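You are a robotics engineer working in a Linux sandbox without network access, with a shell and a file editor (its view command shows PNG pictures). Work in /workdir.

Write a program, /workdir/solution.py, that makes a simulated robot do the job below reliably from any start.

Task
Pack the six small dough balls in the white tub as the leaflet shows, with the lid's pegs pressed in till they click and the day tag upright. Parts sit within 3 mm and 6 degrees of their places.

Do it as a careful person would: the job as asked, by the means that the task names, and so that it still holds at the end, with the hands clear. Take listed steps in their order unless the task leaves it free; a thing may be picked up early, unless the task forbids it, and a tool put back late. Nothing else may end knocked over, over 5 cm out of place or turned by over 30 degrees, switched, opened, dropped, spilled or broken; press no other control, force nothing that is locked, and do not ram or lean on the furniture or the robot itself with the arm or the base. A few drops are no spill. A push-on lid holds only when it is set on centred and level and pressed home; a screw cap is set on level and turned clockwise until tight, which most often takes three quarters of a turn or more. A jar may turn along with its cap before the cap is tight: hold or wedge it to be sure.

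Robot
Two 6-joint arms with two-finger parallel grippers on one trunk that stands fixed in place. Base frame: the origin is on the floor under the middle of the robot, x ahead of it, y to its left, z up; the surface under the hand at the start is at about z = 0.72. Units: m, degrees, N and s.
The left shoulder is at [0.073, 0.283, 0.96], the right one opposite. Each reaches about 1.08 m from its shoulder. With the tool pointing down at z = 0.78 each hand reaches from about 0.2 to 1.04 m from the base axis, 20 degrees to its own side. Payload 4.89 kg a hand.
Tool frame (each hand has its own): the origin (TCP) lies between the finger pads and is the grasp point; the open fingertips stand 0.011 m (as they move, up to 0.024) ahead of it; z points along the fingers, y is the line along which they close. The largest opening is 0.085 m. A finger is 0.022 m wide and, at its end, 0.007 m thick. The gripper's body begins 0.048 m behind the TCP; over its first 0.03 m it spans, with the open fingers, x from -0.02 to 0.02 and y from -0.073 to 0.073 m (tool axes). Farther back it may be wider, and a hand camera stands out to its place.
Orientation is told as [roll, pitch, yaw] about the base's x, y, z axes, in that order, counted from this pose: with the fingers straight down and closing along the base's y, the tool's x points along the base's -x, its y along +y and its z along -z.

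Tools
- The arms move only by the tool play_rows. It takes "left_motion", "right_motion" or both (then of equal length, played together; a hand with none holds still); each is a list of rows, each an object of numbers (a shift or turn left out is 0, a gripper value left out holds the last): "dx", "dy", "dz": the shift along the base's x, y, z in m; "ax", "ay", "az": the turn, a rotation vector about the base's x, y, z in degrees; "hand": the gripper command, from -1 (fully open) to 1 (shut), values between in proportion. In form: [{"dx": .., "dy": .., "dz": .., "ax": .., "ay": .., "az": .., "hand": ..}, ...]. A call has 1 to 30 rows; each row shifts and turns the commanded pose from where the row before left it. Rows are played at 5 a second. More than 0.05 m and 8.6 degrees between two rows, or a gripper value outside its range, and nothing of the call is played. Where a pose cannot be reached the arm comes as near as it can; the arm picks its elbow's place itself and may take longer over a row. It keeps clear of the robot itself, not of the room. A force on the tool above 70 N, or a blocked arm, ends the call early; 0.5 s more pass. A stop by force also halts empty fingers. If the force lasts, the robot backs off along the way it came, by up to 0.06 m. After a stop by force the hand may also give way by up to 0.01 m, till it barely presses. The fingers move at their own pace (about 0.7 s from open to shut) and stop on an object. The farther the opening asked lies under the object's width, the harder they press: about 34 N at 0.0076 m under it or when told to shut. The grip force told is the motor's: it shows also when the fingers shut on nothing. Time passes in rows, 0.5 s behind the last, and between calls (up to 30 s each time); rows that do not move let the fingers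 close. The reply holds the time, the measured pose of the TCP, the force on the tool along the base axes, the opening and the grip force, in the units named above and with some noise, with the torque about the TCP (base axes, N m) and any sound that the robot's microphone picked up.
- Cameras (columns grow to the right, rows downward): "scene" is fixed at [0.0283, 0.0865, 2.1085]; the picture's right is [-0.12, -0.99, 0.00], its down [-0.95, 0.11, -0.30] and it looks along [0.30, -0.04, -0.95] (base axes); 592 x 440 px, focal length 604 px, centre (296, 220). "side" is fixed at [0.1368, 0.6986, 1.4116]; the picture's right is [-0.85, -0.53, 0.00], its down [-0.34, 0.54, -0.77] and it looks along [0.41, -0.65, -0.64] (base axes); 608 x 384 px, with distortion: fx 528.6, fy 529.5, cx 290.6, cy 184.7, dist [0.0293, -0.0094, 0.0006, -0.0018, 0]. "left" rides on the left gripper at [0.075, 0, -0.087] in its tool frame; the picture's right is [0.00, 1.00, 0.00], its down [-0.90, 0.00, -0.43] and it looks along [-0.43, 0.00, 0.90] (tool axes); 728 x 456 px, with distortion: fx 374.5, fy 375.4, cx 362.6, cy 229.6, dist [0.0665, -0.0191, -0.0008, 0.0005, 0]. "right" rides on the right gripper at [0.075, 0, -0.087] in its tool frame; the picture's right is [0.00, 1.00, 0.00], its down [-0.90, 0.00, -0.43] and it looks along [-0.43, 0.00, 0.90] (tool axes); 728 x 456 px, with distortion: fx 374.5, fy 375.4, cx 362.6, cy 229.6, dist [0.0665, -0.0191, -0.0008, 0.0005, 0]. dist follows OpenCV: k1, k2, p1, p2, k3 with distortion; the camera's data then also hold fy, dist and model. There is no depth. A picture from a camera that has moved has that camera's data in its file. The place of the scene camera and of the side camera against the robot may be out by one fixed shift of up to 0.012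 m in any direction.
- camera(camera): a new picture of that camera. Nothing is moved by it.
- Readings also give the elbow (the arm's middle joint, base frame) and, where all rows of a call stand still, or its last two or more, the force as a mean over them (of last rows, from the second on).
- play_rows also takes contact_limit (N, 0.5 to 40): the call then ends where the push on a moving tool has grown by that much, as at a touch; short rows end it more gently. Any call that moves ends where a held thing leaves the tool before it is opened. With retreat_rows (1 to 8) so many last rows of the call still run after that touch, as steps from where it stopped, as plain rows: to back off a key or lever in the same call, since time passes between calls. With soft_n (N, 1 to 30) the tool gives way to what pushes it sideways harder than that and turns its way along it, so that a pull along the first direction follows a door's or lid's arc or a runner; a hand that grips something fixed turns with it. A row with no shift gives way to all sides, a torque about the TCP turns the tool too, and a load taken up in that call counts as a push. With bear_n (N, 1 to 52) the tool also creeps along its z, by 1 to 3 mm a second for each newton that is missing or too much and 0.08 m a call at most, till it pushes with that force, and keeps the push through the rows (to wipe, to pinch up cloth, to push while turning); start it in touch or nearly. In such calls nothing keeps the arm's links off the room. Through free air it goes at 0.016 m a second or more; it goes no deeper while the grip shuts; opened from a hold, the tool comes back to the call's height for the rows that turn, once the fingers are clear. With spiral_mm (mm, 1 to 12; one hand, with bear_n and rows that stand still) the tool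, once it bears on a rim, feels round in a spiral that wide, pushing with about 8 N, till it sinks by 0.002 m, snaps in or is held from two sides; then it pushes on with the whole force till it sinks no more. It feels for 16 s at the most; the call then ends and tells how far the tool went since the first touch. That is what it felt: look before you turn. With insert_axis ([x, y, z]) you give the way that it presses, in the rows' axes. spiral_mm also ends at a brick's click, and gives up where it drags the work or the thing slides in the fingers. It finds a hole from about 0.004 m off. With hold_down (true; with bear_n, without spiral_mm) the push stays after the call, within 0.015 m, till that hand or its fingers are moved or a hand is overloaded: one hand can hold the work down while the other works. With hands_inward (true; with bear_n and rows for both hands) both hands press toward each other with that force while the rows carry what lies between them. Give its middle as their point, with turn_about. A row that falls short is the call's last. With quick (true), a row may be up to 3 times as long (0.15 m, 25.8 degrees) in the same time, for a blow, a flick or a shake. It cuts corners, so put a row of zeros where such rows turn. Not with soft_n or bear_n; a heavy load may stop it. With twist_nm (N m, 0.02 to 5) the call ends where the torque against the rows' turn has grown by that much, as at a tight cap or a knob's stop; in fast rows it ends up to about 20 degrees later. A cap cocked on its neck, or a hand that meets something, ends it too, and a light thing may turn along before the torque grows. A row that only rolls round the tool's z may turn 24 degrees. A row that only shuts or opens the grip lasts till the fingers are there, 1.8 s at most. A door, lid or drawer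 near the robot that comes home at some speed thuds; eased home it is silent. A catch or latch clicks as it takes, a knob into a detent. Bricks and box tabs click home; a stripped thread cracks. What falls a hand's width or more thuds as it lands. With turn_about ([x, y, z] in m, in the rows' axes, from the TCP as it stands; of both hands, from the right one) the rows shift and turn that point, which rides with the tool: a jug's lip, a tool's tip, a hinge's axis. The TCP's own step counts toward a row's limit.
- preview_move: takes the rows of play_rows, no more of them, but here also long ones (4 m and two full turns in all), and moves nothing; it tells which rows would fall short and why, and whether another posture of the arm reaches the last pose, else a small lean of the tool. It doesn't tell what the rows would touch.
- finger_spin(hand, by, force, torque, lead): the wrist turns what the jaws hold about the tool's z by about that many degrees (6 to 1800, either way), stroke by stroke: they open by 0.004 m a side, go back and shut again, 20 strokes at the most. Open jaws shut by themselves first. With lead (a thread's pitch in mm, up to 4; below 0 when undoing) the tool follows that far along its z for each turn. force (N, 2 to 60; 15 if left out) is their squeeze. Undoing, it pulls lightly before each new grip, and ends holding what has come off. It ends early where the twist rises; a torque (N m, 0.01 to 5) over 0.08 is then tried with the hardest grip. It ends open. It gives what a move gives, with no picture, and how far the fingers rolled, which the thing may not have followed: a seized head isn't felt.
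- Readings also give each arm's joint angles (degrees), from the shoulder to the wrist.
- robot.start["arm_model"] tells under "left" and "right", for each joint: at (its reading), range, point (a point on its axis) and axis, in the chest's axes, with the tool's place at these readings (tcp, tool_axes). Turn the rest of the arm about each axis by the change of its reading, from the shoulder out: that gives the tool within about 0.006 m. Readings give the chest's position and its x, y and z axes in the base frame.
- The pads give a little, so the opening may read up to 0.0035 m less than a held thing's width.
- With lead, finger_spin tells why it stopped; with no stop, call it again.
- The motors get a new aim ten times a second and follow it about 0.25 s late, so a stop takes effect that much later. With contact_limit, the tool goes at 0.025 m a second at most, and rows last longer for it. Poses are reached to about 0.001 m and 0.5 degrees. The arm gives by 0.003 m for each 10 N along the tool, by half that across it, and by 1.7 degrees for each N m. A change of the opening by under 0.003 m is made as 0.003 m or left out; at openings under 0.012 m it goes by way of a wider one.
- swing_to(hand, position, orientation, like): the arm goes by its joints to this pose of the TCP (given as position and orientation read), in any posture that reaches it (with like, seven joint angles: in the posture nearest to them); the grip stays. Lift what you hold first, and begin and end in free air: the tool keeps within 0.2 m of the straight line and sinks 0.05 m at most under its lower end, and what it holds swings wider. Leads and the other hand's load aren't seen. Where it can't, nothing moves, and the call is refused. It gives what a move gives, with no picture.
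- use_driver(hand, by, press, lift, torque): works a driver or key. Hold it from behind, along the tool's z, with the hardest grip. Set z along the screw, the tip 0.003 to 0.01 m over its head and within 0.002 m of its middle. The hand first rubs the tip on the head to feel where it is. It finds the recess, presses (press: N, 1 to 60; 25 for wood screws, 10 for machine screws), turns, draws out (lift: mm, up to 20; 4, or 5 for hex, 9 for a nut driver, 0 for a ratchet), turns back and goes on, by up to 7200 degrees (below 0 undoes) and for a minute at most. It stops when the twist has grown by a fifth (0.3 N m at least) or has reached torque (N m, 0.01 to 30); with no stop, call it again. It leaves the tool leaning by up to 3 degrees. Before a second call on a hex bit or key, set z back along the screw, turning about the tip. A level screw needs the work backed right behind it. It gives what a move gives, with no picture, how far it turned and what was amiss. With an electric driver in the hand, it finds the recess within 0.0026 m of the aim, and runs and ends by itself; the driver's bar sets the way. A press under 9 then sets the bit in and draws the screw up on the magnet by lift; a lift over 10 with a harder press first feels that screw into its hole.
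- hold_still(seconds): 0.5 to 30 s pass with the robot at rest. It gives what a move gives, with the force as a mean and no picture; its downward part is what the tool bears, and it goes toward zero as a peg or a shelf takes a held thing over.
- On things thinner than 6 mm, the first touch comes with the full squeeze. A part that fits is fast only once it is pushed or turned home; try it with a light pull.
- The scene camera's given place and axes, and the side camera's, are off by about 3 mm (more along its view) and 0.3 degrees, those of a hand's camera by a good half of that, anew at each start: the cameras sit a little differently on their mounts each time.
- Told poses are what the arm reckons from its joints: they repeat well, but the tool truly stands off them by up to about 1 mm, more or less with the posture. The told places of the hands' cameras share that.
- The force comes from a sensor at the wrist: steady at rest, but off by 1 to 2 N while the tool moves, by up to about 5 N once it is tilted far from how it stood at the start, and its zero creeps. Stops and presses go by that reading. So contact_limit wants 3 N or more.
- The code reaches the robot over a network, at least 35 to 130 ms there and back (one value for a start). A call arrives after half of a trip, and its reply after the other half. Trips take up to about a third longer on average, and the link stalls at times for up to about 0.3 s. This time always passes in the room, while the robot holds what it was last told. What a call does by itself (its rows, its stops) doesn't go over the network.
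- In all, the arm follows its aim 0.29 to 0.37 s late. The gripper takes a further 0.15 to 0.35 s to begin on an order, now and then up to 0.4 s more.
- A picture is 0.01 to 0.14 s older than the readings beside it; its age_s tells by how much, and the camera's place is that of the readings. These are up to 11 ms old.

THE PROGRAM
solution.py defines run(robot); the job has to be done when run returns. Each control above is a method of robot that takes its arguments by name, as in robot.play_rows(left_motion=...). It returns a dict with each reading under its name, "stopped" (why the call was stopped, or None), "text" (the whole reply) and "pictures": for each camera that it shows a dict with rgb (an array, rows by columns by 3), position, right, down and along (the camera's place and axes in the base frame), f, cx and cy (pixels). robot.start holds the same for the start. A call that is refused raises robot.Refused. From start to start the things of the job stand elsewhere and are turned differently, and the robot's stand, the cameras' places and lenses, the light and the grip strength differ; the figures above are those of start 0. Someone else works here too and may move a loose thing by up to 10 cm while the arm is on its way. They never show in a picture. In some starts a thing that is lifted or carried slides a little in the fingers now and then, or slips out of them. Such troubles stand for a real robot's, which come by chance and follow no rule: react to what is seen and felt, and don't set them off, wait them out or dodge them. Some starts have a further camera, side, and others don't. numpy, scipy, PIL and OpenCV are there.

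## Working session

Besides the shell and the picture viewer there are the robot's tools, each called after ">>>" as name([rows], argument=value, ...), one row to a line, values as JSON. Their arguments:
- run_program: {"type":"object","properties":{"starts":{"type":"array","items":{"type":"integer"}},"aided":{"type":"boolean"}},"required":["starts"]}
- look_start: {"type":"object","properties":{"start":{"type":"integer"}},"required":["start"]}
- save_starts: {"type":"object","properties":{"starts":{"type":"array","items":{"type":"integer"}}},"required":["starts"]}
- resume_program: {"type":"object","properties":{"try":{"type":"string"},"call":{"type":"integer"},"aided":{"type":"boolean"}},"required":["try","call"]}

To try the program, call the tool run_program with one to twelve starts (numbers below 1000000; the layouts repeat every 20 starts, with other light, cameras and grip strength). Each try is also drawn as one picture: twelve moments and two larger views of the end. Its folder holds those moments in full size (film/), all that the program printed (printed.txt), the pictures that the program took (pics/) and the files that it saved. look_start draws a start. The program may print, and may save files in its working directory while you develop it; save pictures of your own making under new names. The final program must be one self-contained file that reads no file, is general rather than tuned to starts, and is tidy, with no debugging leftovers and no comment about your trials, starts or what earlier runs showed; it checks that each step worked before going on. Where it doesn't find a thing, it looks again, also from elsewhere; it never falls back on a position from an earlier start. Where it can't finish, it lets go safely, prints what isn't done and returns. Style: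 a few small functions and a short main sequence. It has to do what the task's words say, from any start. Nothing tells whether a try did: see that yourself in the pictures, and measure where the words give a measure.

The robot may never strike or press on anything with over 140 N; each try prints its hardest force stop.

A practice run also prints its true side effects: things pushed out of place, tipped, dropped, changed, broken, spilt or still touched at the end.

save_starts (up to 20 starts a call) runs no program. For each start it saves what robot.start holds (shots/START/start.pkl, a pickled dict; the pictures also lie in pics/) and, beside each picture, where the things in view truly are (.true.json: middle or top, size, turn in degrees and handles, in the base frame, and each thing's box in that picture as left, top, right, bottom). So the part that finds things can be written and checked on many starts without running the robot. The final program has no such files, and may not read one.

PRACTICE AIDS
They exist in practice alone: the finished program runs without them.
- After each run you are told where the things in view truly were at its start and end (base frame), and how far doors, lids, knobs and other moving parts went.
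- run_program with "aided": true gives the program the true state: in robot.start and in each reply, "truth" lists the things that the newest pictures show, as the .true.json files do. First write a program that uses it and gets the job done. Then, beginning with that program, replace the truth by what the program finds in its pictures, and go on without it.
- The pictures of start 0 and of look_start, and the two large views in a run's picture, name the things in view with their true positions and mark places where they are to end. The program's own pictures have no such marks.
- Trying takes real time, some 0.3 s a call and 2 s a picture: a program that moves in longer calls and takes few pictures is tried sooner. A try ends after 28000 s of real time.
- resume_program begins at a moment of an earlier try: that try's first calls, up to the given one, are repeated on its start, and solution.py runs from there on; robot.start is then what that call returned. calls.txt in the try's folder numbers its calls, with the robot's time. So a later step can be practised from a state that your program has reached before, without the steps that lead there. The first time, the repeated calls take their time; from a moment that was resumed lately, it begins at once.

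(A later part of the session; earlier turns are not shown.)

```bash
cd /workdir && cat src/1_shapes.py src/2_vision.py
```

```text
"""Pack the dough tub as its leaflet shows: dividers, balls, lid, pegs, day tag.

Lengths are in mm and angles in degrees; a pose is a 4 x 4 matrix in the base frame.
A hand's frame has its origin at the TCP, the fingers along -z, closing along y, and
the camera on its -x side. A part's frame has its origin under its middle, x along it.
"""
import contextlib
import functools
import itertools
from collections import namedtuple

import cv2
import numpy as np
from scipy.ndimage import map_coordinates
from scipy.optimize import least_squares
from scipy.spatial import KDTree
from scipy.spatial.transform import Rotation

TABLE = 720.0
WORK_AREA = 510  # things farther from the tub belong to other jobs
ROUNDS = 14  # how often a part is seen to before giving up
X, Y, Z, YAW, PITCH, ROLL = range(6)
inv = np.linalg.inv
norm = np.linalg.norm


class Failed(Exception):
    """A step could not be done."""


# ---------------------------------------------------------------- geometry

def pose(x=0, y=0, z=0, yaw=0, pitch=0, roll=0):
    T = np.eye(4)
    T[:3, :3] = Rotation.from_euler("xyz", [roll, pitch, yaw], degrees=True).as_matrix()
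    T[:3, 3] = x, y, z
    return T


def numbers(T):
    """x, y, z, yaw, pitch and roll of a pose."""
    return np.r_[T[:3, 3], Rotation.from_matrix(T[:3, :3]).as_euler("xyz", degrees=True)[::-1]]


def turn_of(T):
    return Rotation.from_matrix(T[:3, :3]).as_rotvec(degrees=True)


def yaw_of(T):
    return np.degrees(np.arctan2(T[1, 0], T[0, 0]))


def tilt_of(T):
    return np.degrees(np.arccos(np.clip(T[2, 2], -1, 1)))


def put(T, points):
    return points @ T[:3, :3].T + T[:3, 3]


def raised(T, by):
    return pose(z=by) @ T


def apart(A, B):
    """Level distance between two poses."""
    return norm(A[:2, 3] - B[:2, 3])


def wrap(angle, period=360):
    return (angle + period / 2) % period - period / 2


def above(heights, points):
    """How far points are above a map of heights, which has a cell a mm, for x from 0 and y from -900."""
    x, y = np.moveaxis(np.clip(points[..., :2].round() + (0, 900), 0, np.array(heights.shape) - 1).astype(int), -1, 0)
    return points[..., 2] - heights[x, y]


def in_sight(heights, eye, points):
    """Which points are not hidden from the eye by anything on a map of heights."""
    rays = eye - points
    rays = points[:, None] + np.arange(1.5, 56, 1.5)[:, None] * (rays / rays[:, 2:])[:, None]
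    return (above(heights, rays) > 0).all(1)


def box(x, y, z, bevel=0):
    """Corner points of a box; each side is a (from, to) pair or a half width."""
    sides = [s if isinstance(s, tuple) else (-s, s) for s in (x, y, z)]
    corners = np.array(list(itertools.product(*[(a + bevel, b - bevel) for a, b in sides])), float)
    ways = np.array([w for w in itertools.product((-1, 0, 1), repeat=3) if any(w)])
    return np.unique((corners[:, None] + bevel * ways / norm(ways, axis=1)[:, None]).reshape(-1, 3), axis=0)


def rings(*radius_height, x=0):
    """Points of a body that is round about an upright axis."""
    a = np.linspace(0, 2 * np.pi, 36, endpoint=False)
    return np.vstack([np.c_[x + r * np.cos(a), r * np.sin(a), np.full(36, z)] for r, z in radius_height])


# ---------------------------------------------------------------- the parts

# weights: the mix of red, green and blue in which the part stands out from what is round it.
# hue: its middle and spread. pale: whether glare takes the colour away.
Colour = namedtuple("Colour", "weights hue saturation pale")
WHITE = Colour((1 / 3, 1 / 3, 1 / 3), (0, 180), (0, 70), True)
CREAM = Colour((1, 0, -0.3), (23, 12), (30, 175), True)
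BLUE = Colour((-1, 0, 1), (108, 14), (95, 255), False)
RED = Colour((1, -1, 0), (164, 25), (85, 255), False)
YELLOW = Colour((0, 1, -1), (26, 7), (120, 255), False)

# solids and holes: convex sets of points. period: the turn after which it looks the same.
# marks: points (notches, print) that lack its colour and so tell which way is up.
# sunk: the height up to which a socket hides it.
Shape = namedtuple("Shape", "name colour solids holes period marks sunk", defaults=((), 180, None, -1))
POCKET_Y, HOLE_X = -88.3, 124
POCKET = box(23.4, (POCKET_Y - 5.6, POCKET_Y + 5.6), (25, 25))
TUB = Shape("tub", WHITE, [box(111, 76, (52, 52)), box(136, 16, (52, 52)), POCKET],
            [rings((4.5, 52), x=x) for x in (-HOLE_X, HOLE_X)], 360)
LONG = Shape("long divider", BLUE, [box(x, 2, z, 0.5) for x, z in [
    (106.5, (0, 17)), (33.2, (0, 34)), ((38.8, 106.5), (0, 34)), ((-106.5, -38.8), (0, 34))]],
    marks=np.array([(x, 0, z) for x in (-36, 36) for z in range(22, 33, 2)]))
SHORT = Shape("short divider", BLUE, [box(x, 2, z, 0.5) for x, z in [
    (71.5, (17, 34)), ((2.6, 71.5), (0, 34)), ((-71.5, -2.6), (0, 34))]],
    marks=np.array([(0, 0, z) for z in range(2, 13, 2)]))
BALL = Shape("dough ball", CREAM, [rings((10, 0), (19, 3.3), (22, 6), (24.3, 9.3), (25.6, 12.7), (26, 16), (25.6, 19.5),
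                                         (24.3, 23), (22, 26), (17, 30), (10, 32.8), (0, 34))], period=0)
LID = Shape("lid", BLUE, [box(111, 76, (7, 11), 1), box(136, 16, (7, 11)), box(35, 8, (11, 32), 1),
                          box(106, 71, (0, 7), 1)])
PEG = Shape("peg", RED, [rings((8.8, 17.3), (8.8, 30.5), (7.8, 31.5)), rings((2.5, 0), (3.9, 1.5), (3.9, 17.3))], period=0)
TAG = Shape("day tag", YELLOW, [box(20, 2, (0, 46), 0.7)],
            marks=np.array([(x, 0, z) for x in range(-15, 16, 2) for z in range(28, 37, 2)]))


def bounds(shape):
    """The middle and the size of the box round a part."""
    points = np.vstack(shape.solids)
    return (points.min(0) + points.max(0)) / 2, np.ptp(points, axis=0)


def middle(shape, T):
    return put(T, bounds(shape)[0])


def scatter(shape, count):
    """So many points in each solid of a part."""
    random = np.random.default_rng(0)
    corners = [solid[random.integers(len(solid), size=(2, count))] for solid in shape.solids]
    return np.vstack([a + (b - a) * random.random((count, 1)) for a, b in corners])


def on_its_face(shape, T):
    """The pose, tipped about the part's middle onto the face that is nearest to being down."""
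    up, centre, turn = T[2, :3], pose(*bounds(shape)[0]), pose()
    share = abs(up) if shape.period else np.r_[[norm(up[:2])] * 2, abs(up[2])]
    turn[:3, :3] = Rotation.align_vectors(up, up * (share == share.max()))[0].as_matrix()
    return T @ centre @ turn @ inv(centre)


def fingertip(gap):
    """How far the fingertips stand ahead of the TCP at an opening."""
    return 24.4 - 13.4 * (gap / 85) ** 3


def gripper(gap):
    """The fingers and their links as convex solids in the hand's frame."""
    tip, h = -fingertip(gap), gap / 2
    solids = [box(11, (h, h + 7), (tip, tip + 38)), box(8, (h, h + 13), (tip + 6, tip + 38)),
              np.vstack([box(15, (h, h + 14), (tip + 39, tip + 39)),
                         box(12, (h + 32, h + 32), (tip + 44, tip + 44)), box(20, (6, 73), (60, 70))])]
    return solids + [s * (1, -1, 1) for s in solids]


@functools.cache
def gripper_points(gap):
    """Points along the edges of the fingers, the gripper's body and its camera."""
    solids = gripper(gap) + [box(40, 40, (80, 250)), box((-100, -40), 22, (75, 110))]
    return np.vstack([np.linspace(a, b, int(norm(a - b) / 3) + 2) for solid in solids
                      for a, b in itertools.combinations(solid, 2) if (a != b).sum() < 3 or len(solid) > 8])


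# ---------------------------------------------------------------- seeing

def hull(flat):
    return cv2.convexHull(flat.astype(np.float32), returnPoints=False).ravel()


def camera_pose(picture):
    T = np.eye(4)
    T[:3, :3] = Rotation.from_matrix(np.c_[picture["right"], picture["down"], picture["along"]]).as_matrix()
    T[:3, 3] = np.array(picture["position"]) * 1000
    return T


class View:
    """A picture and its camera. fix corrects the camera's told pose, gains its colour cast.

    blind marks the pixels that are left out, own those of them that the camera's own hand covers.
    """

    def __init__(self, picture, fix=np.eye(4), gains=1):
        self.rgb = np.minimum(np.array(picture["rgb"], float, order="C") * gains, 255).round().astype(np.uint8)
        self.told = camera_pose(picture)
        self.T = self.told @ fix
        self.f = np.array([picture["f"], picture.get("fy", picture["f"])])
        self.centre = np.array([picture["cx"], picture["cy"]]) - 0.5
        self.dist = picture.get("dist", np.zeros(5))
        self.blind = self.own = np.zeros(self.rgb.shape[:2], np.uint8)
        self.hsv = cv2.cvtColor(cv2.GaussianBlur(self.rgb, (0, 0), 0.7), cv2.COLOR_RGB2HSV).astype(int)
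        self.images = {}
        self.heights = None

    def flat(self, points, T=None):
        """Where points would show without the lens, at unit focal length."""
        T = self.T if T is None else T
        local = (points - T[:3, 3]) @ T[:3, :3]
        return local[..., :2] / np.maximum(local[..., 2:], 1)

    def project(self, points, T=None):
        x, y = np.moveaxis(self.flat(points, T), -1, 0)
        k1, k2, p1, p2 = self.dist[:4]
        r2 = np.minimum(x * x + y * y, 2)
        gain = 1 + k1 * r2 + k2 * r2 * r2
        return np.stack([x * gain + 2 * p1 * x * y + p2 * (r2 + 2 * x * x),
                         y * gain + 2 * p2 * x * y + p1 * (r2 + 2 * y * y)], -1) * self.f + self.centre

    def hide(self, solids, T, margin=4):
        """Leave out the pixels that these solids cover."""
        mask = np.zeros_like(self.blind)
        for solid in solids:
            points = put(T, solid)
            points = points[hull(self.flat(points))]
            rim = np.linspace(points, np.roll(points, -1, 0), 8, axis=1).reshape(-1, 3)
            cv2.fillPoly(mask, [self.project(rim).round().astype(np.int32)], 1)
        self.blind = self.blind | cv2.dilate(mask, np.ones((2 * margin + 1,) * 2, np.uint8))

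    def at(self, image, pixels):
        index = np.clip(pixels.round(), 0, np.array(image.shape[1::-1]) - 1).astype(int)
        return image[index[..., 1], index[..., 0]]

    def shows(self, pixels):
        inside = ((pixels > 3) & (pixels < np.array(self.blind.shape[::-1]) - 4)).all(-1)
        return inside & (self.at(self.blind, pixels) == 0)

    def sees(self, points):
        """Which points are in the picture and not behind anything that is known to stand on the table."""
        seen = self.shows(self.project(points))
        return seen if self.heights is None else seen & in_sight(self.heights, self.T[:3, 3], points)

    def mix(self, colour):
        """A picture in which the colour is bright and edges keep their true places."""
        return self.rgb.astype(np.float32) @ np.float32(colour.weights)

    def mask(self, colour):
        """Which pixels have the colour, in light or shade."""
        hue, saturation, value = np.moveaxis(self.hsv, -1, 0)
        least = colour.saturation[0] * np.minimum((262 - value) / 25 if colour.pale else 1, 1)
        return ((abs(wrap(hue - colour.hue[0], 180)) <= colour.hue[1]) & (value > 35)
                & (saturation >= least) & (saturation <= colour.saturation[1]))

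    def image(self, colour, fine=False):
        """The mix (fine) or the mask (from 0 to 1), smoothed."""
        if (colour, fine) not in self.images:
            image = self.mix(colour) if fine else self.mask(colour).astype(np.float32)
            self.images[colour, fine] = cv2.GaussianBlur(image, (0, 0), 0.7)
        return self.images[colour, fine]

    def coloured(self, colour, pixels):
        return self.at(self.image(colour), pixels) > 0.5

    def lined(self, colour, points, ways):
        """From 0 to 1: whether points of an outline have the colour, or glare that may hide it, on their inner side."""
        pixels = self.project(points) - np.array([1.5, 3, 5, 10, 16, 24][:6 if colour.pale else 3])[:, None, None] * ways
        return np.maximum(self.coloured(colour, pixels), 0.7 * self.glare(colour, pixels)).max(0)

    def glare(self, colour, pixels):
        return colour.pale & (self.at(self.rgb, pixels).min(-1) > 235)


def outline(view, shape, T):
    """Points along the part's outline (own frame), their outward ways in the picture, and which show."""
    points, ways, bodies = [], [], []
    for number, solid in enumerate([*shape.solids, *shape.holes]):
        flat = view.flat(put(T, solid)) * view.f
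        corners = hull(flat)
        solid, flat = solid[corners], flat[corners]
        side = np.roll(flat, -1, 0) - flat
        length = np.maximum(norm(side, axis=1), 1e-6)
        way = np.c_[side[:, 1], -side[:, 0]] / length[:, None]
        ends = np.cumsum(length)
        steps = np.linspace(0, ends[-1], int(np.clip(ends[-1] / 2.5, 16, 600)), endpoint=False)
        i = np.searchsorted(ends, steps, side="right")
        share = ((ends[i] - steps) / length[i])[:, None]
        points.append(solid[i] * share + np.roll(solid, -1, 0)[i] * (1 - share))
        ways.append(way[i] if number < len(shape.solids) else -way[i])
        if number < len(shape.solids):
            bodies.append((way, (way * flat).sum(1)))
    outer = sum(len(p) for p in points[:len(bodies)])
    points, ways = np.vstack(points), np.vstack(ways)
    beside = view.flat(put(T, points)) * view.f + 1.5 * ways
    keep = ~np.any([(beside @ way.T < offset).all(1) for way, offset in bodies], axis=0)
    keep[outer:] = True
    keep &= points[:, 2] > shape.sunk
    return points[keep], ways[keep], view.sees(put(T, points[keep]))


Edges = namedtuple("Edges", "points ways pixels weight offset")


def edges(view, shape, T, reach, fine):
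    """The picture's edges within reach (pixels) of the part's outline; where there is none, the weight is 0."""
    points, ways, shown = outline(view, shape, T)
    points, ways = points[shown], ways[shown]
    pixels = view.project(put(T, points))
    steps = np.arange(-reach - 1.5, reach + 1.6, 0.5)
    lines = pixels[:, None] + steps[:, None] * ways[:, None]
    profile = map_coordinates(view.image(shape.colour, fine), [lines[..., 1], lines[..., 0]], order=1, mode="nearest")
    drop, steps = (profile[:, :-4] - profile[:, 4:]) * view.shows(lines)[:, 2:-2], steps[2:-2]
    k = np.clip((drop * (1 - 0.4 * (steps / reach) ** 2)).argmax(1), 1, len(steps) - 2)
    before, peak, after = (drop[np.arange(len(k)), k + d] for d in (-1, 0, 1))
    offset = steps[k] + np.clip(0.25 * (before - after) / np.minimum(before - 2 * peak + after, -1e-3), -0.5, 0.5)
    weight = np.minimum(peak / (0.1 * view.at(view.hsv, pixels)[:, 2] + 2 if fine else 0.6), 1)
    weight *= (weight > 0.3) & (peak >= np.maximum(before, after)) & (np.minimum(before, after) > 0)
    return Edges(points, ways, pixels + offset[:, None] * ways, weight, offset)


def misfit(view, found, T, camera=None):
    return found.weight * ((view.project(put(T, found.points), camera) - found.pixels) * found.ways).sum(1)


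def moved(T, free, by, frame=np.eye(4)):
    """T shifted and turned in the free directions of a frame that is given in T's own."""
    change = np.zeros(6)
    change[list(free)] = by
    return T @ frame @ pose(*change) @ inv(frame)


def fit(views, shape, T, free=None, reach=10, frame=np.eye(4)):
    """Lay the part's outline on the edges in the pictures."""
    free = free or ((X, Y, YAW) if shape.period else (X, Y))
    for r in [r for r in (24, 16, 12, 9, 6, 4, 2.5, 2) if r <= reach]:
        found = [edges(view, shape, T, r, r < 3 or shape.colour.pale) for view in views]

        def residuals(by):
            trial = moved(T, free, by, frame)
            return np.concatenate([misfit(v, f, trial) for v, f in zip(views, found)] + [0.1 * by] * 50)

        best = least_squares(residuals, np.zeros(len(free)), loss="cauchy", f_scale=r / 3, max_nfev=20)
        T = moved(T, free, best.x, frame)
    return T


def sides(view, shape, T):
    """For each side of the part that shows, from 0 to 1: how well it lies on edges with its colour inside."""
    points, ways, shown = outline(view, shape, T)
    if shown.mean() < 0.25:
        return {}
    centre, values = put(T, shape.solids[0].mean(0)), {}
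    slack = 1.2 + 0.6 * view.f[0] / norm(centre - view.T[:3, 3])
    found = [edges(view, shape, T, np.ceil(slack + 1), fine) for fine in (True, shape.colour is WHITE)]
    good = np.max([f.weight * (abs(f.offset) < slack) for f in found], 0)
    good = np.maximum(good * view.lined(shape.colour, put(T, points[shown]), ways[shown]),
                      0.45 * view.glare(shape.colour, found[0].pixels - 3 * ways[shown]))
    for side, axis in enumerate(np.delete(T[:3, :3].T, abs(T[2, :3]).argmax(), 0)):
        way = view.project(centre + axis) - view.project(centre)
        for sign in (1, -1):
            share = np.maximum(sign * ways @ way / norm(way), 0) ** 4
            if share[shown].sum() > max(1.5, 0.15 * share.sum()):
                values[side, sign] = np.average(good, weights=share[shown])
    return values


def filled(view, shape, T):
    """The share of the part's outline that has its colour inside."""
    points, ways, shown = outline(view, shape, T)
    return (view.lined(shape.colour, put(T, points[shown]), ways[shown]).sum() + 1) / (shown.sum() + 1)


def score(views, shape, T):
    """From 0 to 1: how well the part matches the pictures, above all on its worst side. Each side counts in two."""
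    seen, values = [found for view in views if (found := sides(view, shape, T))], []
    for side in (0, 1):
        ends = [sorted(found[side, sign] for found in seen if (side, sign) in found) for sign in (1, -1)]
        values += [np.mean(end[-2:]) for end in ends if end] or [0]
    value = (min(values) + np.mean(values)) / 2 * min(len(seen) / len(views[:2]), 1)
    share = np.median([filled(view, shape, T) for view in views])
    return value if shape.colour.pale else value * np.interp(share, (0.75, 0.88), (0.4, 1))


def likely_places(view, shape, rest, count):
    """Upright poses, at the height rest, where the part's plan stands out in the picture."""
    cell, places, size = 2.0, [], bounds(shape)[1]
    level = TABLE + rest + shape.solids[0][:, 2].mean()
    grid = np.stack(np.meshgrid(np.arange(130, 960, cell), np.arange(-600, 600, cell), [level], indexing="ij"), -1)[:, :, 0]
    pixels = view.project(grid).astype(np.float32)
    if shape.colour is WHITE:
        image = np.log(view.image(WHITE, fine=True) + 20)
        image = np.tanh(6 * (image - cv2.GaussianBlur(image, (0, 0), 3)))
    else:
        image = view.image(shape.colour)
    image = cv2.remap(image * (1 - view.blind), pixels[..., 0], pixels[..., 1], cv2.INTER_LINEAR)
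    radius = norm(size[:2]) / 2
    half = int(radius / cell) + 12
    best, yaws = np.full(image.shape, -1.0), np.zeros(image.shape)
    for yaw in np.arange(-180, 0, min(15, 300 / radius)) if shape.period else [0]:
        plan = np.zeros((2 * half + 1,) * 2, np.uint8)
        for solid in shape.solids:
            flat = put(pose(yaw=yaw), solid)[:, 1::-1] / cell + half
            cv2.fillConvexPoly(plan, (flat[hull(flat)] * 16).astype(np.int32), 1, shift=4)
        band = np.ones((5, 5), np.uint8)
        inner = plan - cv2.erode(plan, band)
        outer = cv2.dilate(plan, band, iterations=1 if shape.colour is WHITE else 3) - plan
        contrast = cv2.filter2D(image, -1, inner / inner.sum() - outer / outer.sum())
        yaws[contrast > best], best = yaw, np.maximum(contrast, best)
    while len(places) < count and best.max() > 0.2:
        i, j = np.unravel_index(best.argmax(), best.shape)
        places.append(pose(*grid[i, j, :2], TABLE + rest, yaws[i, j]))
        best[(abs(put(inv(places[-1]), grid)[..., :2]) < (max(22, (size[0] - size[1]) / 2), 22)).all(-1)] = 0
    return places


def likely_poses(views, shape, spot, reach, count):
    """Poses within reach of a spot, lying any way, in which the part covers its colour in all the pictures."""
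    random = np.random.default_rng(0)
    centre, size = bounds(shape)
    body, images = 0.94 * (scatter(shape, 30) - centre), []
    for view in views:
        mask = view.mask(shape.colour).astype(np.uint8)
        broad = np.ones((int(1.5 * np.median(size) * view.f[0] / (view.T[2, 3] - TABLE - 50)),) * 2, np.uint8)
        other = view.blind | cv2.dilate(cv2.erode(mask, broad), broad, iterations=2) & mask
        images.append(cv2.GaussianBlur((2.0 * mask - 1) * (1 - other), (0, 0), 1))

    def colour_at(points):
        pixels = [view.project(points) for view in views]
        return np.array([view.at(image, p) * view.shows(p) for view, image, p in zip(views, images, pixels)])

    def worth(trials, spread):
        turns = Rotation.from_euler("ZYX", trials[:, 3:], degrees=True).as_matrix()
        points = trials[:, None, :3] + body @ turns.transpose(0, 2, 1)
        rays = np.array([((view.T[:3, 3] - trials[:, :3])[:, None] @ turns)[:, 0] for view in views])
        area = abs(rays) @ (size.min() / size) * 300 ** 2 / norm(rays, axis=-1) ** 3
        cover = colour_at(points).mean(-1)
        return (cover * (spread + area * (cover > 0))).mean(0) - 0.1 * np.maximum(TABLE - points[..., 2].min(1), 0)

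    space = random.uniform((-reach, -reach, 0), (reach, reach, 90), (200000, 3)) + (*spot, TABLE)
    seen = colour_at(space)
    space = space[(seen.min(0) > -0.3) & (seen.sum(0) > 1.2) & (above(views[0].heights, space) > -5)]
    if not len(space):
        return []
    trials = np.c_[random.choice(space, 8000), random.uniform((-90, -30, -180), (90, 30, 180), (8000, 3))]
    for spread in np.geomspace(1, 0.1, 14):
        trials = trials[np.argsort(-worth(trials, spread))]
        niches = (trials[:, [X, Y, YAW, ROLL]] + (0, 0, 0, 45)) // (20, 20, 45, 90)
        best = trials[np.sort(np.unique(niches, axis=0, return_index=True)[1])[:int(count + 60 * spread)]]
        scale = spread * np.r_[[size.max() / 20 + 3] * 3, 6, 6, 25] * random.random((30, len(best), 1))
        trials = np.vstack([best, *(best + scale * random.normal(size=scale.shape))])
    return [pose(*b) @ pose(*-centre) for b in best[:count]]


def right_way_up(views, shape, T):
    """The pose, turned in the part's plane so that its marks lie where its colour is seen to be lacking."""
    if shape.marks is None:
        return T

    def lacking(P):
        marks = put(P, shape.marks)
        return sum((view.sees(marks) & ~view.coloured(shape.colour, view.project(marks))).sum() for view in views)

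    centre, size = bounds(shape)
    turns = range(0, 360, 90 if size[0] < size[2] else 180)
    return max((moved(T, [PITCH], [by], pose(*centre)) for by in turns), key=lambda P: lacking(P) + P[2, 2])


def calibrate(views, shape, T):
    """The hand camera's true seat (as a fix) and the part's pose, from views from several sides."""
    fix = np.eye(4)
    poses = [fit([view], shape, T, reach=16) for view in views]
    for _ in range(2):
        found = [edges(view, shape, P, 2.5, True) for view, P in zip(views, poses)]

        def residuals(by):
            fix, P = pose(*by[:6]), moved(T, (X, Y, YAW), by[6:])
            return np.concatenate([misfit(v, f, P, v.told @ fix) for v, f in zip(views, found)]
                                  + [by[:6] * (0.05, 0.05, 0.05, 0.5, 0.5, 0.5)] * 20)

        best = least_squares(residuals, np.zeros(9), loss="soft_l1", f_scale=0.4).x
        fix, T = pose(*best[:6]), moved(T, (X, Y, YAW), best[6:])
        for view in views:
            view.T = view.told @ fix
        poses = [T] * len(views)
    return fix, T


def white_gains(views, T):
    """The gains that make the inside of the tub white."""
    floor = put(T, np.array(list(itertools.product(range(-100, 101, 5), range(-65, 66, 5), [4]))))
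    colours = np.vstack([v.at(v.rgb, pixels[v.shows(pixels)]) for v in views for pixels in [v.project(floor)]])
    colours = colours[(colours.max(1) <= max(245, colours.max(1).min())) & (colours.min(1) > 0)]
    white = np.median(colours / colours.mean(1, keepdims=True), 0)
    return white.max() / white
```

```bash
cd /workdir && cat src/3_arm.py && sed -n 1,330p src/4_job.py
```

```text
# ---------------------------------------------------------------- moving

def rows_along(poses, step, turn):
    """Rows that lead straight from pose to pose."""
    path = poses[:1]
    for a, b in zip(map(numbers, poses), map(numbers, poses[1:])):
        count = int(max(norm(b[:3] - a[:3]) / step, abs(b[3:] - a[3:]).sum() / turn)) + 1
        path += [pose(*p) for p in np.linspace(a, b, count + 1)[1:]]
    return [dict(zip(("dx", "dy", "dz", "ax", "ay", "az"), np.r_[(Q - P)[:3, 3] / 1000, turn_of(Q @ inv(P))].tolist()))
            for P, Q in zip(path, path[1:])]


def route(start, goal):
    """The corners of a way to the goal that leads over everything on the table."""
    level = max(TABLE + 130, min(start[2, 3], goal[2, 3]))
    return [raised(T, level - T[2, 3]) for T in (start, goal) if T[2, 3] < level - 1] + [goal]


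# What a hand holds: the part, the grip, the part's pose in the hand, and where it can be set down again.
Load = namedtuple("Load", "part grip held origin")


class Arm:
    """One arm, its gripper and its camera. reply, the robot's latest, is shared with the other arm."""

    def __init__(self, robot, side, reply):
        self.robot, self.side, self.sign, self.reply = robot, side, 1 if side == "left" else -1, reply
        self.home = pose(430, 600 * self.sign, 1050)
        self.mount = inv(self.pose) @ camera_pose(robot.start["pictures"][side])
        self.posture = self.reading("joint angles").tolist()
        self.fix, self.gains = np.eye(4), 1
        self.opening, self.load = 85, None

    def reading(self, name):
        return np.array(self.reply[f"{self.side}_{name}"])

    @property
    def pose(self):
        return pose(*self.reading("position") * 1000, *self.reading("orientation")[::-1])

    @property
    def gap(self):
        return float(self.reading("finger_gap")) * 1000

    def play(self, rows, **options):
        """Play rows. Tells whether they ran to their end."""
        self.reply.update(self.robot.play_rows(**{f"{self.side}_motion": rows}, **options))
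        if self.reply["stopped"] or "heard" in self.reply["text"] or "out of reach" in self.reply["text"]: log("    !", self.side, str(self.reply["stopped"])[11:70], [l[:100] for l in self.reply["text"].split("\n") if "heard" in l or "reach" in l], six(self.pose), self.reading("force"), round(self.gap, 1))  #D
        travelled(self)  #D
        return not self.reply["stopped"] and "out of reach" not in self.reply["text"]

    def move(self, *goals, step=35, **options):
        """Go straight through these poses. Tells whether the hand arrived."""
        rows = rows_along([self.pose, *goals], step, 8) + [{}]
        return all(self.play(rows[i:i + 30], **options) for i in range(0, len(rows), 30))

    def go(self, *goals, step=35):
        arrived = self.move(*goals, step=step)
        self.check_hold()
        if not arrived:
            raise Failed(f"the {self.side} arm was stopped on its way")

    def travel(self, goal):
        self.go(*route(self.pose, goal))

    def feel(self, way, touch):
        """Go through poses, the first in free air, till the force touch is felt."""
        self.go(way[0], step=12)
        self.move(*way, step=min(0.45 * touch, 3), contact_limit=touch)
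        log("    felt", six(self.pose), (self.pose - way[-1])[:3, 3].round(1), self.reading("force"))  #D
        self.check_hold()

    def press(self, forces):
        """Feel round for a hole, and push straight down into it, harder each time. Tells whether it clicked."""
        for force in forces:
            self.play([{}] * 5, bear_n=force, spiral_mm=4, insert_axis=[0, 0, -1])
            if "snap" in self.reply["text"]:
                return True
        return False

    def weight(self):
        self.reply.update(self.robot.hold_still(seconds=0.5))
        return -self.reading("force")[2]

    def distance_to(self, T):
        return norm((self.pose - T)[:3, 3])

    def strain(self, T):
        """How awkward a hand pose is for this arm."""
        x, y = put(T, np.array([0, 0, 250]))[:2] - (73, 283 * self.sign)
        twist = abs(yaw_of(T) - np.degrees(np.arctan2(y, x)))
        cramp = np.interp(np.hypot(x, y), (0, 230, 270), (500, 8, 0))
        return tilt_of(T) + 0.1 * twist + 3 * max(twist - 145, 0) + cramp

    def reaches(self, poses):
        path = [self.pose]
        for goal in poses:
            path += route(path[-1], goal)
        text = self.robot.preview_move(**{f"{self.side}_motion": rows_along(path, 500, 90)})["text"]
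        if "fall short" in text: log("    no reach", self.side, [six(p, 0) for p in poses], text[28:110])  #D
        return "fall short" not in text

    def park(self):
        if apart(self.pose, self.home) > 10:
            self.move(raised(self.pose, np.clip(self.home[2, 3] - self.pose[2, 3], 0, 120)))
            if not self.move(self.home):
                with contextlib.suppress(self.robot.Refused):
                    self.reply.update(self.robot.swing_to(hand=self.side, position=(self.home[:3, 3] / 1000).tolist(),
                                                          orientation=[0, 0, 0], like=self.posture))

    def grip(self, opening):
        if opening != self.opening:
            self.opening = opening
            rows = [{"hand": float(np.clip(1 - opening / 42.65, -1, 1))}, {}, {}]
            if not self.play(rows):
                self.play(rows)

    def close_on(self, opening):
        """Close to an opening. On a soft thing, which isn't shut on, go on in small steps till it is felt."""
        self.grip(opening)
        while opening and self.opening > opening - 9:
            self.reply.update(self.robot.hold_still(seconds=1))
            if self.reading("grip_force") > 0.8:
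                return
            self.grip(self.opening - 3)

    def holds(self):
        return self.gap > 2 and self.reading("grip_force") > 0.4

    def check_hold(self):
        if self.load and not (self.holds() and abs(self.gap - self.load.grip.width) < 3 + 0.25 * self.opening):
            raise Failed("it is not between the fingers")

    def look(self, at_load=False):
        """A picture, with the fingers and, unless it is looked at, their load left out."""
        reply = self.robot.camera(camera=self.side)
        view = View(reply["pictures"][self.side], self.fix, self.gains)
        note(view, reply, self)  #D
        view.hand = view.told @ inv(self.mount)
        view.hide(gripper(self.gap), view.hand, margin=7)
        if self.load and not at_load:
            view.hide(self.load.part.shape.solids, view.hand @ self.load.held, margin=8)
        view.own = view.blind
        return view


# ---------------------------------------------------------------- how the parts are held

# hand: the hand's pose in the part's frame. width: the part's, between the pads.
# wide, tight, loose: the openings to come with, to hold and to let go.
# deeper: how much farther the fingers go if nothing stops them. risk: how much less sure it is.
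Grip = namedtuple("Grip", "hand width wide tight loose deeper risk")


def grip_at(tips, width, risk=0, deeper=0, slack=12):
    """A firm grip, given by the pose of the fingertips in the part's frame."""
    risk += 3 * deeper + 5 * (12 - slack)
    return Grip(tips @ pose(z=fingertip(width)), width, width + slack, 0, width + 8, deeper, risk)


def by_faces(xs, z, leans):
    return [grip_at(pose(x, 0, z, 0, lean), 4, abs(x + 1) / 3) for x in xs for lean in leans]


def by_edges(xs):
    """Grips across a divider that lies flat or aslant."""
    return [grip_at(pose(x, 0, 17, 0, 0, slant - 90) @ pose(0, 0, -17 * sin - depth, spin),
                    34 * np.sqrt(1 - sin ** 2) + 4 * sin, abs(x) / 4 + 1.5 * abs(slant), 6 - depth, slack)
            for x in xs for slant in (-36, -24, -12, 0, 12, 24, 36) for sin in [abs(np.sin(np.radians(slant)))]
            for depth in (6, 0) for spin in (0, 180) for slack in (12, 5)]


def by_sides(z, width):
    """Grips across a peg or tag that has fallen over."""
    return [grip_at(pose(0, 0, z, 90, lean) @ pose(0, 0, -depth, spin), width, 0, 6 - depth, slack)
            for lean in (60, 90, 110, 135) for depth in (6, 0) for spin in (0, 180) for slack in (12, 5)]


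def one_end_first(length):
    """A divider's way past the rim: one end dips in and is laid against the wall, then the other follows."""
    slant = -np.degrees(14 / length)
    return [pose(2, 0, 61, 0, slant), pose(2, 0, 48, 0, slant), pose(-1.8, 0, 48, 0, slant),
            pose(-1.8, 0, 39), pose(-1, 0, 34), pose(-1, 0, -5)]


# rest: its height as it is laid out. sunk: how much of it its holder or seat hides. holder: what it stands in.
# way: the poses, counted from its place, by which it goes in. touch: the force that tells that it is blocked.
# push: the forces with which it is pressed in if it is not home then. weight: its most, in N.
# caught: the height over its place up to which the tub keeps it from falling over.
# grips: those that can put it in its place. pickups: those after which the other hand has to take it over.
Part = namedtuple("Part", "shape rest sunk holder way touch push weight caught grips pickups")
RACK = [box(85, 22, (0, 0)), box((46, 64), 9, (12, 12)), box((-64, -46), 9, (12, 12))]
LONG_DIVIDER = Part(LONG, 6, -1, RACK, one_end_first(213), 8, (), 0.4, 15,
                    by_faces((0, -15, 15, -55, 55, -82, 82), 14, (0, -20, 20)),
                    by_edges((-90, -65, -45, -20, 20, 45, 65, 90)) + by_faces((-60, -20, 20, 60), 18, (135, 225)))
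SHORT_DIVIDER = Part(SHORT, 6, -1, RACK, one_end_first(143), 8, (), 0.4, 15,
                     by_faces((-20, 20, -35, 35, -49, 49), 14, (0, -20, 20)),
                     by_edges((-58, -44, -28, 0, 28, 44, 58)) + by_faces((-50, -28, 28, 50), 18, (135, 225)))
DOUGH_BALL = Part(BALL, 4, -1, [box(45, 45, (0, 0))], [pose(z=55), pose(z=-0.5)], 4, (), 1, 12,
                  [Grip(pose(0, 0, 33, 45), 45, 64, 45, 54, 0, 0)], [])
TUB_LID = Part(LID, 0, 6.5, [], [pose(z=22), pose(z=-5)], 10, (), 3, 22, [grip_at(pose(z=14), 16)], [])
LOCKING_PEG = Part(PEG, 5, 15, [box(20, 20, (1, 1)), box(10, 10, (13, 13))], [pose(z=28), pose(z=19)],
                   6, (32, 52), 0.2, 8,
                   [grip_at(pose(z=18.7), 18), grip_at(pose(-6, 0, 23.5, 0, 30), 18),
                    grip_at(pose(-1, 0, 24.8, 0, 45), 18, 50)], by_sides(2, 8.5))
DAY_TAG = Part(TAG, 5, 17, [box(26, 20, (1, 1)), box(24, 6, (13, 13))], [pose(z=28), pose(z=-3)],
               6, (10,), 0.2, 10,
               [grip_at(pose(0, -4, 27, 90), 40), grip_at(pose(0, -9.5, 35.5, 90, 30), 40)],
               by_sides(11, 40) + by_faces((0,), 11, (-110, -90, -70, 70, 90, 110)) + by_faces((0,), 18, (180,)))

# The leaflet's steps: each part and its place in the tub's frame.
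STEPS = [(LONG_DIVIDER, pose(z=4)),
         *[(SHORT_DIVIDER, pose(x, 0, 4, 90)) for x in (36, -36)],
         *[(DOUGH_BALL, pose(x, y, 4)) for x in (72, 0, -72) for y in (37, -37)],
         (TUB_LID, pose(z=45)),
         *[(LOCKING_PEG, pose(x, 0, 40)) for x in (-HOLE_X, HOLE_X)],
         (DAY_TAG, pose(0, POCKET_Y, 10))]

# What the fingers have to keep clear of: the tub's floor, pocket, walls, lugs and ribs, and the leaflet behind it.
TUB_WALLS = [box(111, 76, (4, 4)), POCKET,
             *[solid * (x, y, 1) for x in (1, -1) for y in (1, -1) for solid in (
                 box(111, (72, 76), (52, 52)), box((107, 111), 76, (52, 52)), box((111, 136), 16, (52, 52)),
                 box((30, 42), (64, 72), (34, 34)), box((99, 107), 6, (34, 34)))]]
LEAFLET_FOOT, LEAFLET_LEAN = 100, 0.7
LEAFLET = [box(310, (LEAFLET_FOOT + LEAFLET_LEAN * z, 420), (z, z)) for z in range(10, 250, 10)]


def twins(shape, step=90):
    """The turns of a part about its own upright that change nothing."""
    return [pose(yaw=yaw) for yaw in range(0, 360, shape.period or step)]


def as_seen(part, T=np.eye(4)):
    """The part's shape, less what a socket hides of it when it is upright."""
    return part.shape._replace(sunk=part.sunk) if tilt_of(T) < 8 else part.shape


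def difference(shape, A, B):
    """How far any point of a part lies from itself in two poses."""
    points = np.vstack(shape.solids)
    return norm(put(A, points) - put(B, points), axis=1).max()


# ---------------------------------------------------------------- keeping track of the table

class Job:
    """The two arms and what they know of the table."""

    def __init__(self, robot):
        self.robot, reply = robot, dict(robot.start)
        self.arms = [Arm(robot, "right", reply), Arm(robot, "left", reply)]
        self.tub = pose(550, 0, TABLE)
        self.cover = TUB, pose()
        self.todo, self.seated, self.loose, self.fixtures = list(STEPS), [], [], []
        self.missed = []  # hand poses in which the present part was not got hold of
        self.ball_fell = False

    @property
    def other(self):
        return self.arms[self.arm is self.arms[0]]

    def parts(self):
        """The parts whose poses are known."""
        return [(part, self.tub @ place) for part, place in self.seated] + self.loose

    def arms_for(self, T):
        aside = T[1, 3] - self.tub[1, 3]
        return sorted(self.arms, key=lambda arm: -arm.sign * aside - 300 * (arm is self.arm) + 999 * bool(arm.load))

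    def use(self, arm):
        self.arm = arm
        self.other.park()

    def views(self, options, arms=None, opening=85):
        """Pictures from the first set of poses that an arm reaches."""
        for arm in arms or self.arms_for(options[0][0]) if options else ():
            self.use(arm)
            for poses in (poses for poses in options if max(map(arm.strain, poses)) < 200 and arm.reaches(poses)):
                arm.travel(poses[0])
                if not arm.load:
                    arm.grip(opening)
                views = [arm.look()]
                for T in poses[1:]:
                    arm.go(T)
                    views.append(arm.look())
                return views
        return []

    def heights(self, shape=TUB, T=None):
        """The map of the heights of what stands on the table. The leaflet stands behind a part that is seen at T."""
        points = put(pose() if T is None else inv(self.tub) @ T, np.vstack(shape.solids))
        back = max((points @ (0, 1, -LEAFLET_LEAN)).max() - LEAFLET_FOOT, 0)
        solids = self.fixtures + [put(self.tub, solid) for solid in TUB_WALLS + [s + (0, back, 0) for s in LEAFLET]]
        solids += [put(T, solid) for part, T in self.parts() for solid in part.shape.solids]
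        grid = np.full((1300, 1800), TABLE, np.float32)
        for solid in sorted(solids, key=lambda s: s[:, 2].max()):
            flat = solid[:, 1::-1] + (900, 0)
            cv2.fillConvexPoly(grid, flat[hull(flat)].round().astype(np.int32), solid[:, 2].max())
        return grid

    def doubt(self, hand):
        """How much a hand pose is like those in which the part was missed."""
        return sum(max(60 - 0.6 * apart(hand, H), 0) * (hand[:3, 1] @ H[:3, 1]) ** 2 for H in self.missed)

    def avoid(self, hand, opening):
        """Note that something unseen stands where the fingertips are."""
        self.fixtures += [put(hand, solid[solid[:, 2] < 0]) for solid in gripper(opening)[::3]]

    def prepare(self, views, shape, near=None):
        """Tell the views what can stand before this part, and leave out the known ones of its colour."""
        heights = self.heights(shape, near)
        for view in views:
            view.heights, view.blind = heights, view.own
            for part, T in self.parts():
                if part.shape.colour is shape.colour:
                    view.hide(part.shape.solids, T, margin=2)


def viewpoint(point, height, yaw, angle, aside=0, lean=0):
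    """The hand pose whose camera, height above the point, sees it at this angle from the vertical.

    With lean, all that is tipped away from the robot, which gives a near arm more room.
    """
    return pose(*point, 0, lean) @ pose(yaw=yaw) @ pose(75 - height * np.tan(np.radians(angle)), aside, height - 87.5)


def settle(views, shape, T, reach):
    """Fit a part that may lie any way, though rather on one of its faces."""
    free = range(6) if shape.period else (X, Y, Z, PITCH, ROLL)
    T = fit(views, shape, right_way_up(views, shape, T), free, reach, pose(*bounds(shape)[0]))
    flat = on_its_face(shape, T)
    flat = fit(views, shape, flat, (X, Y, Z, YAW), 4, inv(flat) @ pose(*middle(shape, flat)))
    return right_way_up(views, shape, flat if score(views, shape, flat) > score(views, shape, T) - 0.04 else T)


def ranked(views, shape, poses):
    found = sorted(((score(views, shape, T), T) for T in poses), key=lambda c: -c[0])
    if found and found[0][0] > 0.25: log("  ranked", shape.name, *[f"{m:.2f}{six(T, 0)}" for i, (m, T) in enumerate(found[:12]) if m > 0.25 and all(apart(T, P) > 3 for _, P in found[:i])][:7])  #D
    return found


def upright_ones(views, shape, rest, count):
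    """Scores and poses of what looks like the part standing at this height, the best first."""
    seeds = [T for view in views if count for T in likely_places(view, shape, rest, count)]
    return ranked(views, shape, [fit(views, shape, T, reach=16 if len(views) > 1 else 4) for T in seeds])


def fallen_ones(views, shape, spot, reach, guesses):
    """Scores and poses of what looks like the part lying any way within reach of a spot, the best first."""
    log("  fallen:")  #D
    poses = [settle(views, shape, T, 9) for T in likely_poses(views, shape, spot, reach, 20) + guesses]
    return ranked(views, shape, [T for T in poses if put(T, np.vstack(shape.solids))[:, 2].min() > TABLE - 4
                                 and (shape is not LID or tilt_of(T) < 90)])


def look_over(job, spot):
    """Three pictures of the table round a spot."""
    return job.views([[viewpoint((*spot, TABLE), 340, yaw, angle, aside, lean)
                       for angle, aside in ((28, 0), (12, -70), (12, 70))]
                      for yaw, lean in ((0, 0), (0, 15), (0, 30), (90, 0), (-90, 0))])


def places_to_look(job, shape, rest):
    """The spots that the scene camera suggests, and then all over the table."""
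    for arm in job.arms:
        arm.park()
    scene = View(job.robot.camera(camera="scene")["pictures"]["scene"])
    if shape is not job.cover[0]:
        job.prepare([scene], shape)
    yield from [T[:2, 3] for _, T in upright_ones([scene], shape, rest, 8) if apart(T, job.tub) < WORK_AREA][:2]
    yield from sorted(itertools.product((300, 480, 660), (-300, 0, 300)), key=lambda p: norm(p - job.tub[:2, 3]))


def track_tub(job, views, search=False):
    """Bring the tub's pose up to date from pictures. Tells whether they show it."""
    shape, place = job.cover
    T = fit(views, shape, job.tub @ place, reach=9)
    value, T = max([(score(views, shape, T), T), *upright_ones(views, shape, place[2, 3], 3 * search)],
                   key=lambda c: c[0])
    log("  tub", numbers(inv(job.tub @ place) @ T)[[0, 1, 3]].round(2), round(value, 2)); rec("tub", views, shape, job.tub @ place)  #D
    if value > 0.5:
        job.tub = min((T @ twin @ inv(place) for twin in twins(shape)),
                      key=lambda P: abs(wrap(yaw_of(P) - yaw_of(job.tub))))
    return value > 0.5


def find_tub(job, *first):
    for spot in itertools.chain(first, places_to_look(job, job.cover[0], job.cover[1][2, 3])):
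        if (views := look_over(job, spot)) and track_tub(job, views, search=True):
            return
    raise Failed("the tub is not to be seen")


def check_tub(job, yaw):
    """Have the working arm measure the tub from above. If it has a load, the other one searches for a lost tub."""
    arm = job.arm
    for may_search in (bool(arm.load), False):
        views = job.views([[viewpoint(put(job.tub, np.array([0, 0, 52])), 260, way, 26 if abs(way) > 50 else 20)]
                           for way in (yaw, 0)], [arm])
        if views and track_tub(job, views):
            return
        if not may_search:
            raise Failed("the tub is not where it was")
        find_tub(job, job.tub[:2, 3])


def calibrate_camera(job, arm):
    """Learn from the tub how a hand's camera sits, and its colour cast."""
    for _ in range(3):
        over = [pose(*job.tub[:2, 3], TABLE + height, yaw) @ pose(x, y) for height, yaw, x, y in
                [(190, 0, 0, 0), (150, -90, 0, 0), (130, 0, 20, 50), (130, 0, 20, -50), (150, 90, 0, 0)]]
        if not (views := job.views([over, over[:4], over[:1] + over[2:4]], [arm])):
            return
        fix, T = calibrate(views, TUB, job.tub)
        log("calibrated", arm.side, six(fix, 2), six(T, 2), white_gains(views, T), [round(score([view], TUB, T), 2) for view in views])  #D
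        if min(score([view], TUB, T) for view in views) > 0.2:
            arm.fix, arm.gains, job.tub = fix, arm.gains * white_gains(views, T), T
            return
        find_tub(job, job.tub[:2, 3])


def note_standing(job, views, part, spot, earlier):
    """Note the parts of a kind that stand round a spot, also at earlier poses that their colour still fills."""
    job.prepare(views, part.shape)
    shape, missing = as_seen(part), sum(p is part for p, _ in job.todo) - sum(p is part for p, _ in job.loose)
    if missing <= 0:
        return
    rec("upright", views, shape, part.rest, missing, spot)  #D
    poses = [T for value, T in upright_ones(views, shape, part.rest, missing + 2)
             if value > 0.5 and norm(T[:2, 3] - spot) < 230]
    if part.shape.colour is BLUE:
        poses += [T for T in earlier if tilt_of(T) < 1 and min(filled(view, shape, T) for view in views) > 0.9]
    for T in poses:
        if all(apart(T, P) > 25 for p, P in job.loose if p is part):
            job.loose.append((part, T))
            if apart(T, job.tub) > 110:
                job.fixtures += [put(T, solid) for solid in part.holder]


def survey(job, wanted, spot):
    """Note the parts that stand round a spot, and a wanted one that has fallen there."""
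    views = look_over(job, spot)
    if not views:
        return
    log(" SURVEY", wanted.shape.name, np.round(spot))  #D
    earlier, job.loose = job.loose, [(part, T) for part, T in job.loose if norm(T[:2, 3] - spot) > 170]
    for part in (TUB_LID, LONG_DIVIDER, SHORT_DIVIDER, DOUGH_BALL, LOCKING_PEG, DAY_TAG):
        note_standing(job, views, part, spot, [T for p, T in earlier if p is part])
    job.loose.sort(key=lambda known: norm(known[1][:2, 3] - spot))
    job.prepare(views, wanted.shape)
    places = [job.tub @ place for part, place in job.todo if part is wanted]
    if len(places) > sum(part is wanted for part, _ in job.loose):
        for view in views:
            view.hide(LEAFLET[1:], job.tub)
        rec("fallen", views, wanted.shape, spot, places)  #D
        found = fallen_ones(views, wanted.shape, spot, 190, places)
        job.loose[:0] = [(wanted, T) for value, T in found[:1] if value > 0.35]
    job.loose = [(part, T) for part, T in job.loose if apart(T, job.tub) < WORK_AREA]


def close_views(job, shape, T):
    """Two pictures of a part from near by, if possible with nothing in the way."""
    point, heights = middle(shape, T), job.heights(shape, T)
    height = max(130 + 0.5 * bounds(shape)[1][0], TABLE + 200 - point[2])
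    along = wrap(yaw_of(T), 180) if shape.period else 0
    options = [[viewpoint(point, height, wrap(along + turn), 22, height * aside, lean) for aside in asides]
               for lean in (0, 20, 40) for turn in (0, 180, 90, -90) for asides in ((0.4, -0.4), (0.7, 0), (0, -0.7))]
    options = [poses for poses in options
               if abs(yaw_of(poses[0])) < 130 and all(clearance(heights, P, 12) > 5 for P in poses)]
    if tilt_of(T) > 10:
        points = put(T, scatter(shape, 50))
        options.sort(key=lambda poses: -min(round(3 * in_sight(heights, (P @ job.arm.mount)[:3, 3], points).mean())
                                            for P in poses))
    return job.views(options, opening=12)
```

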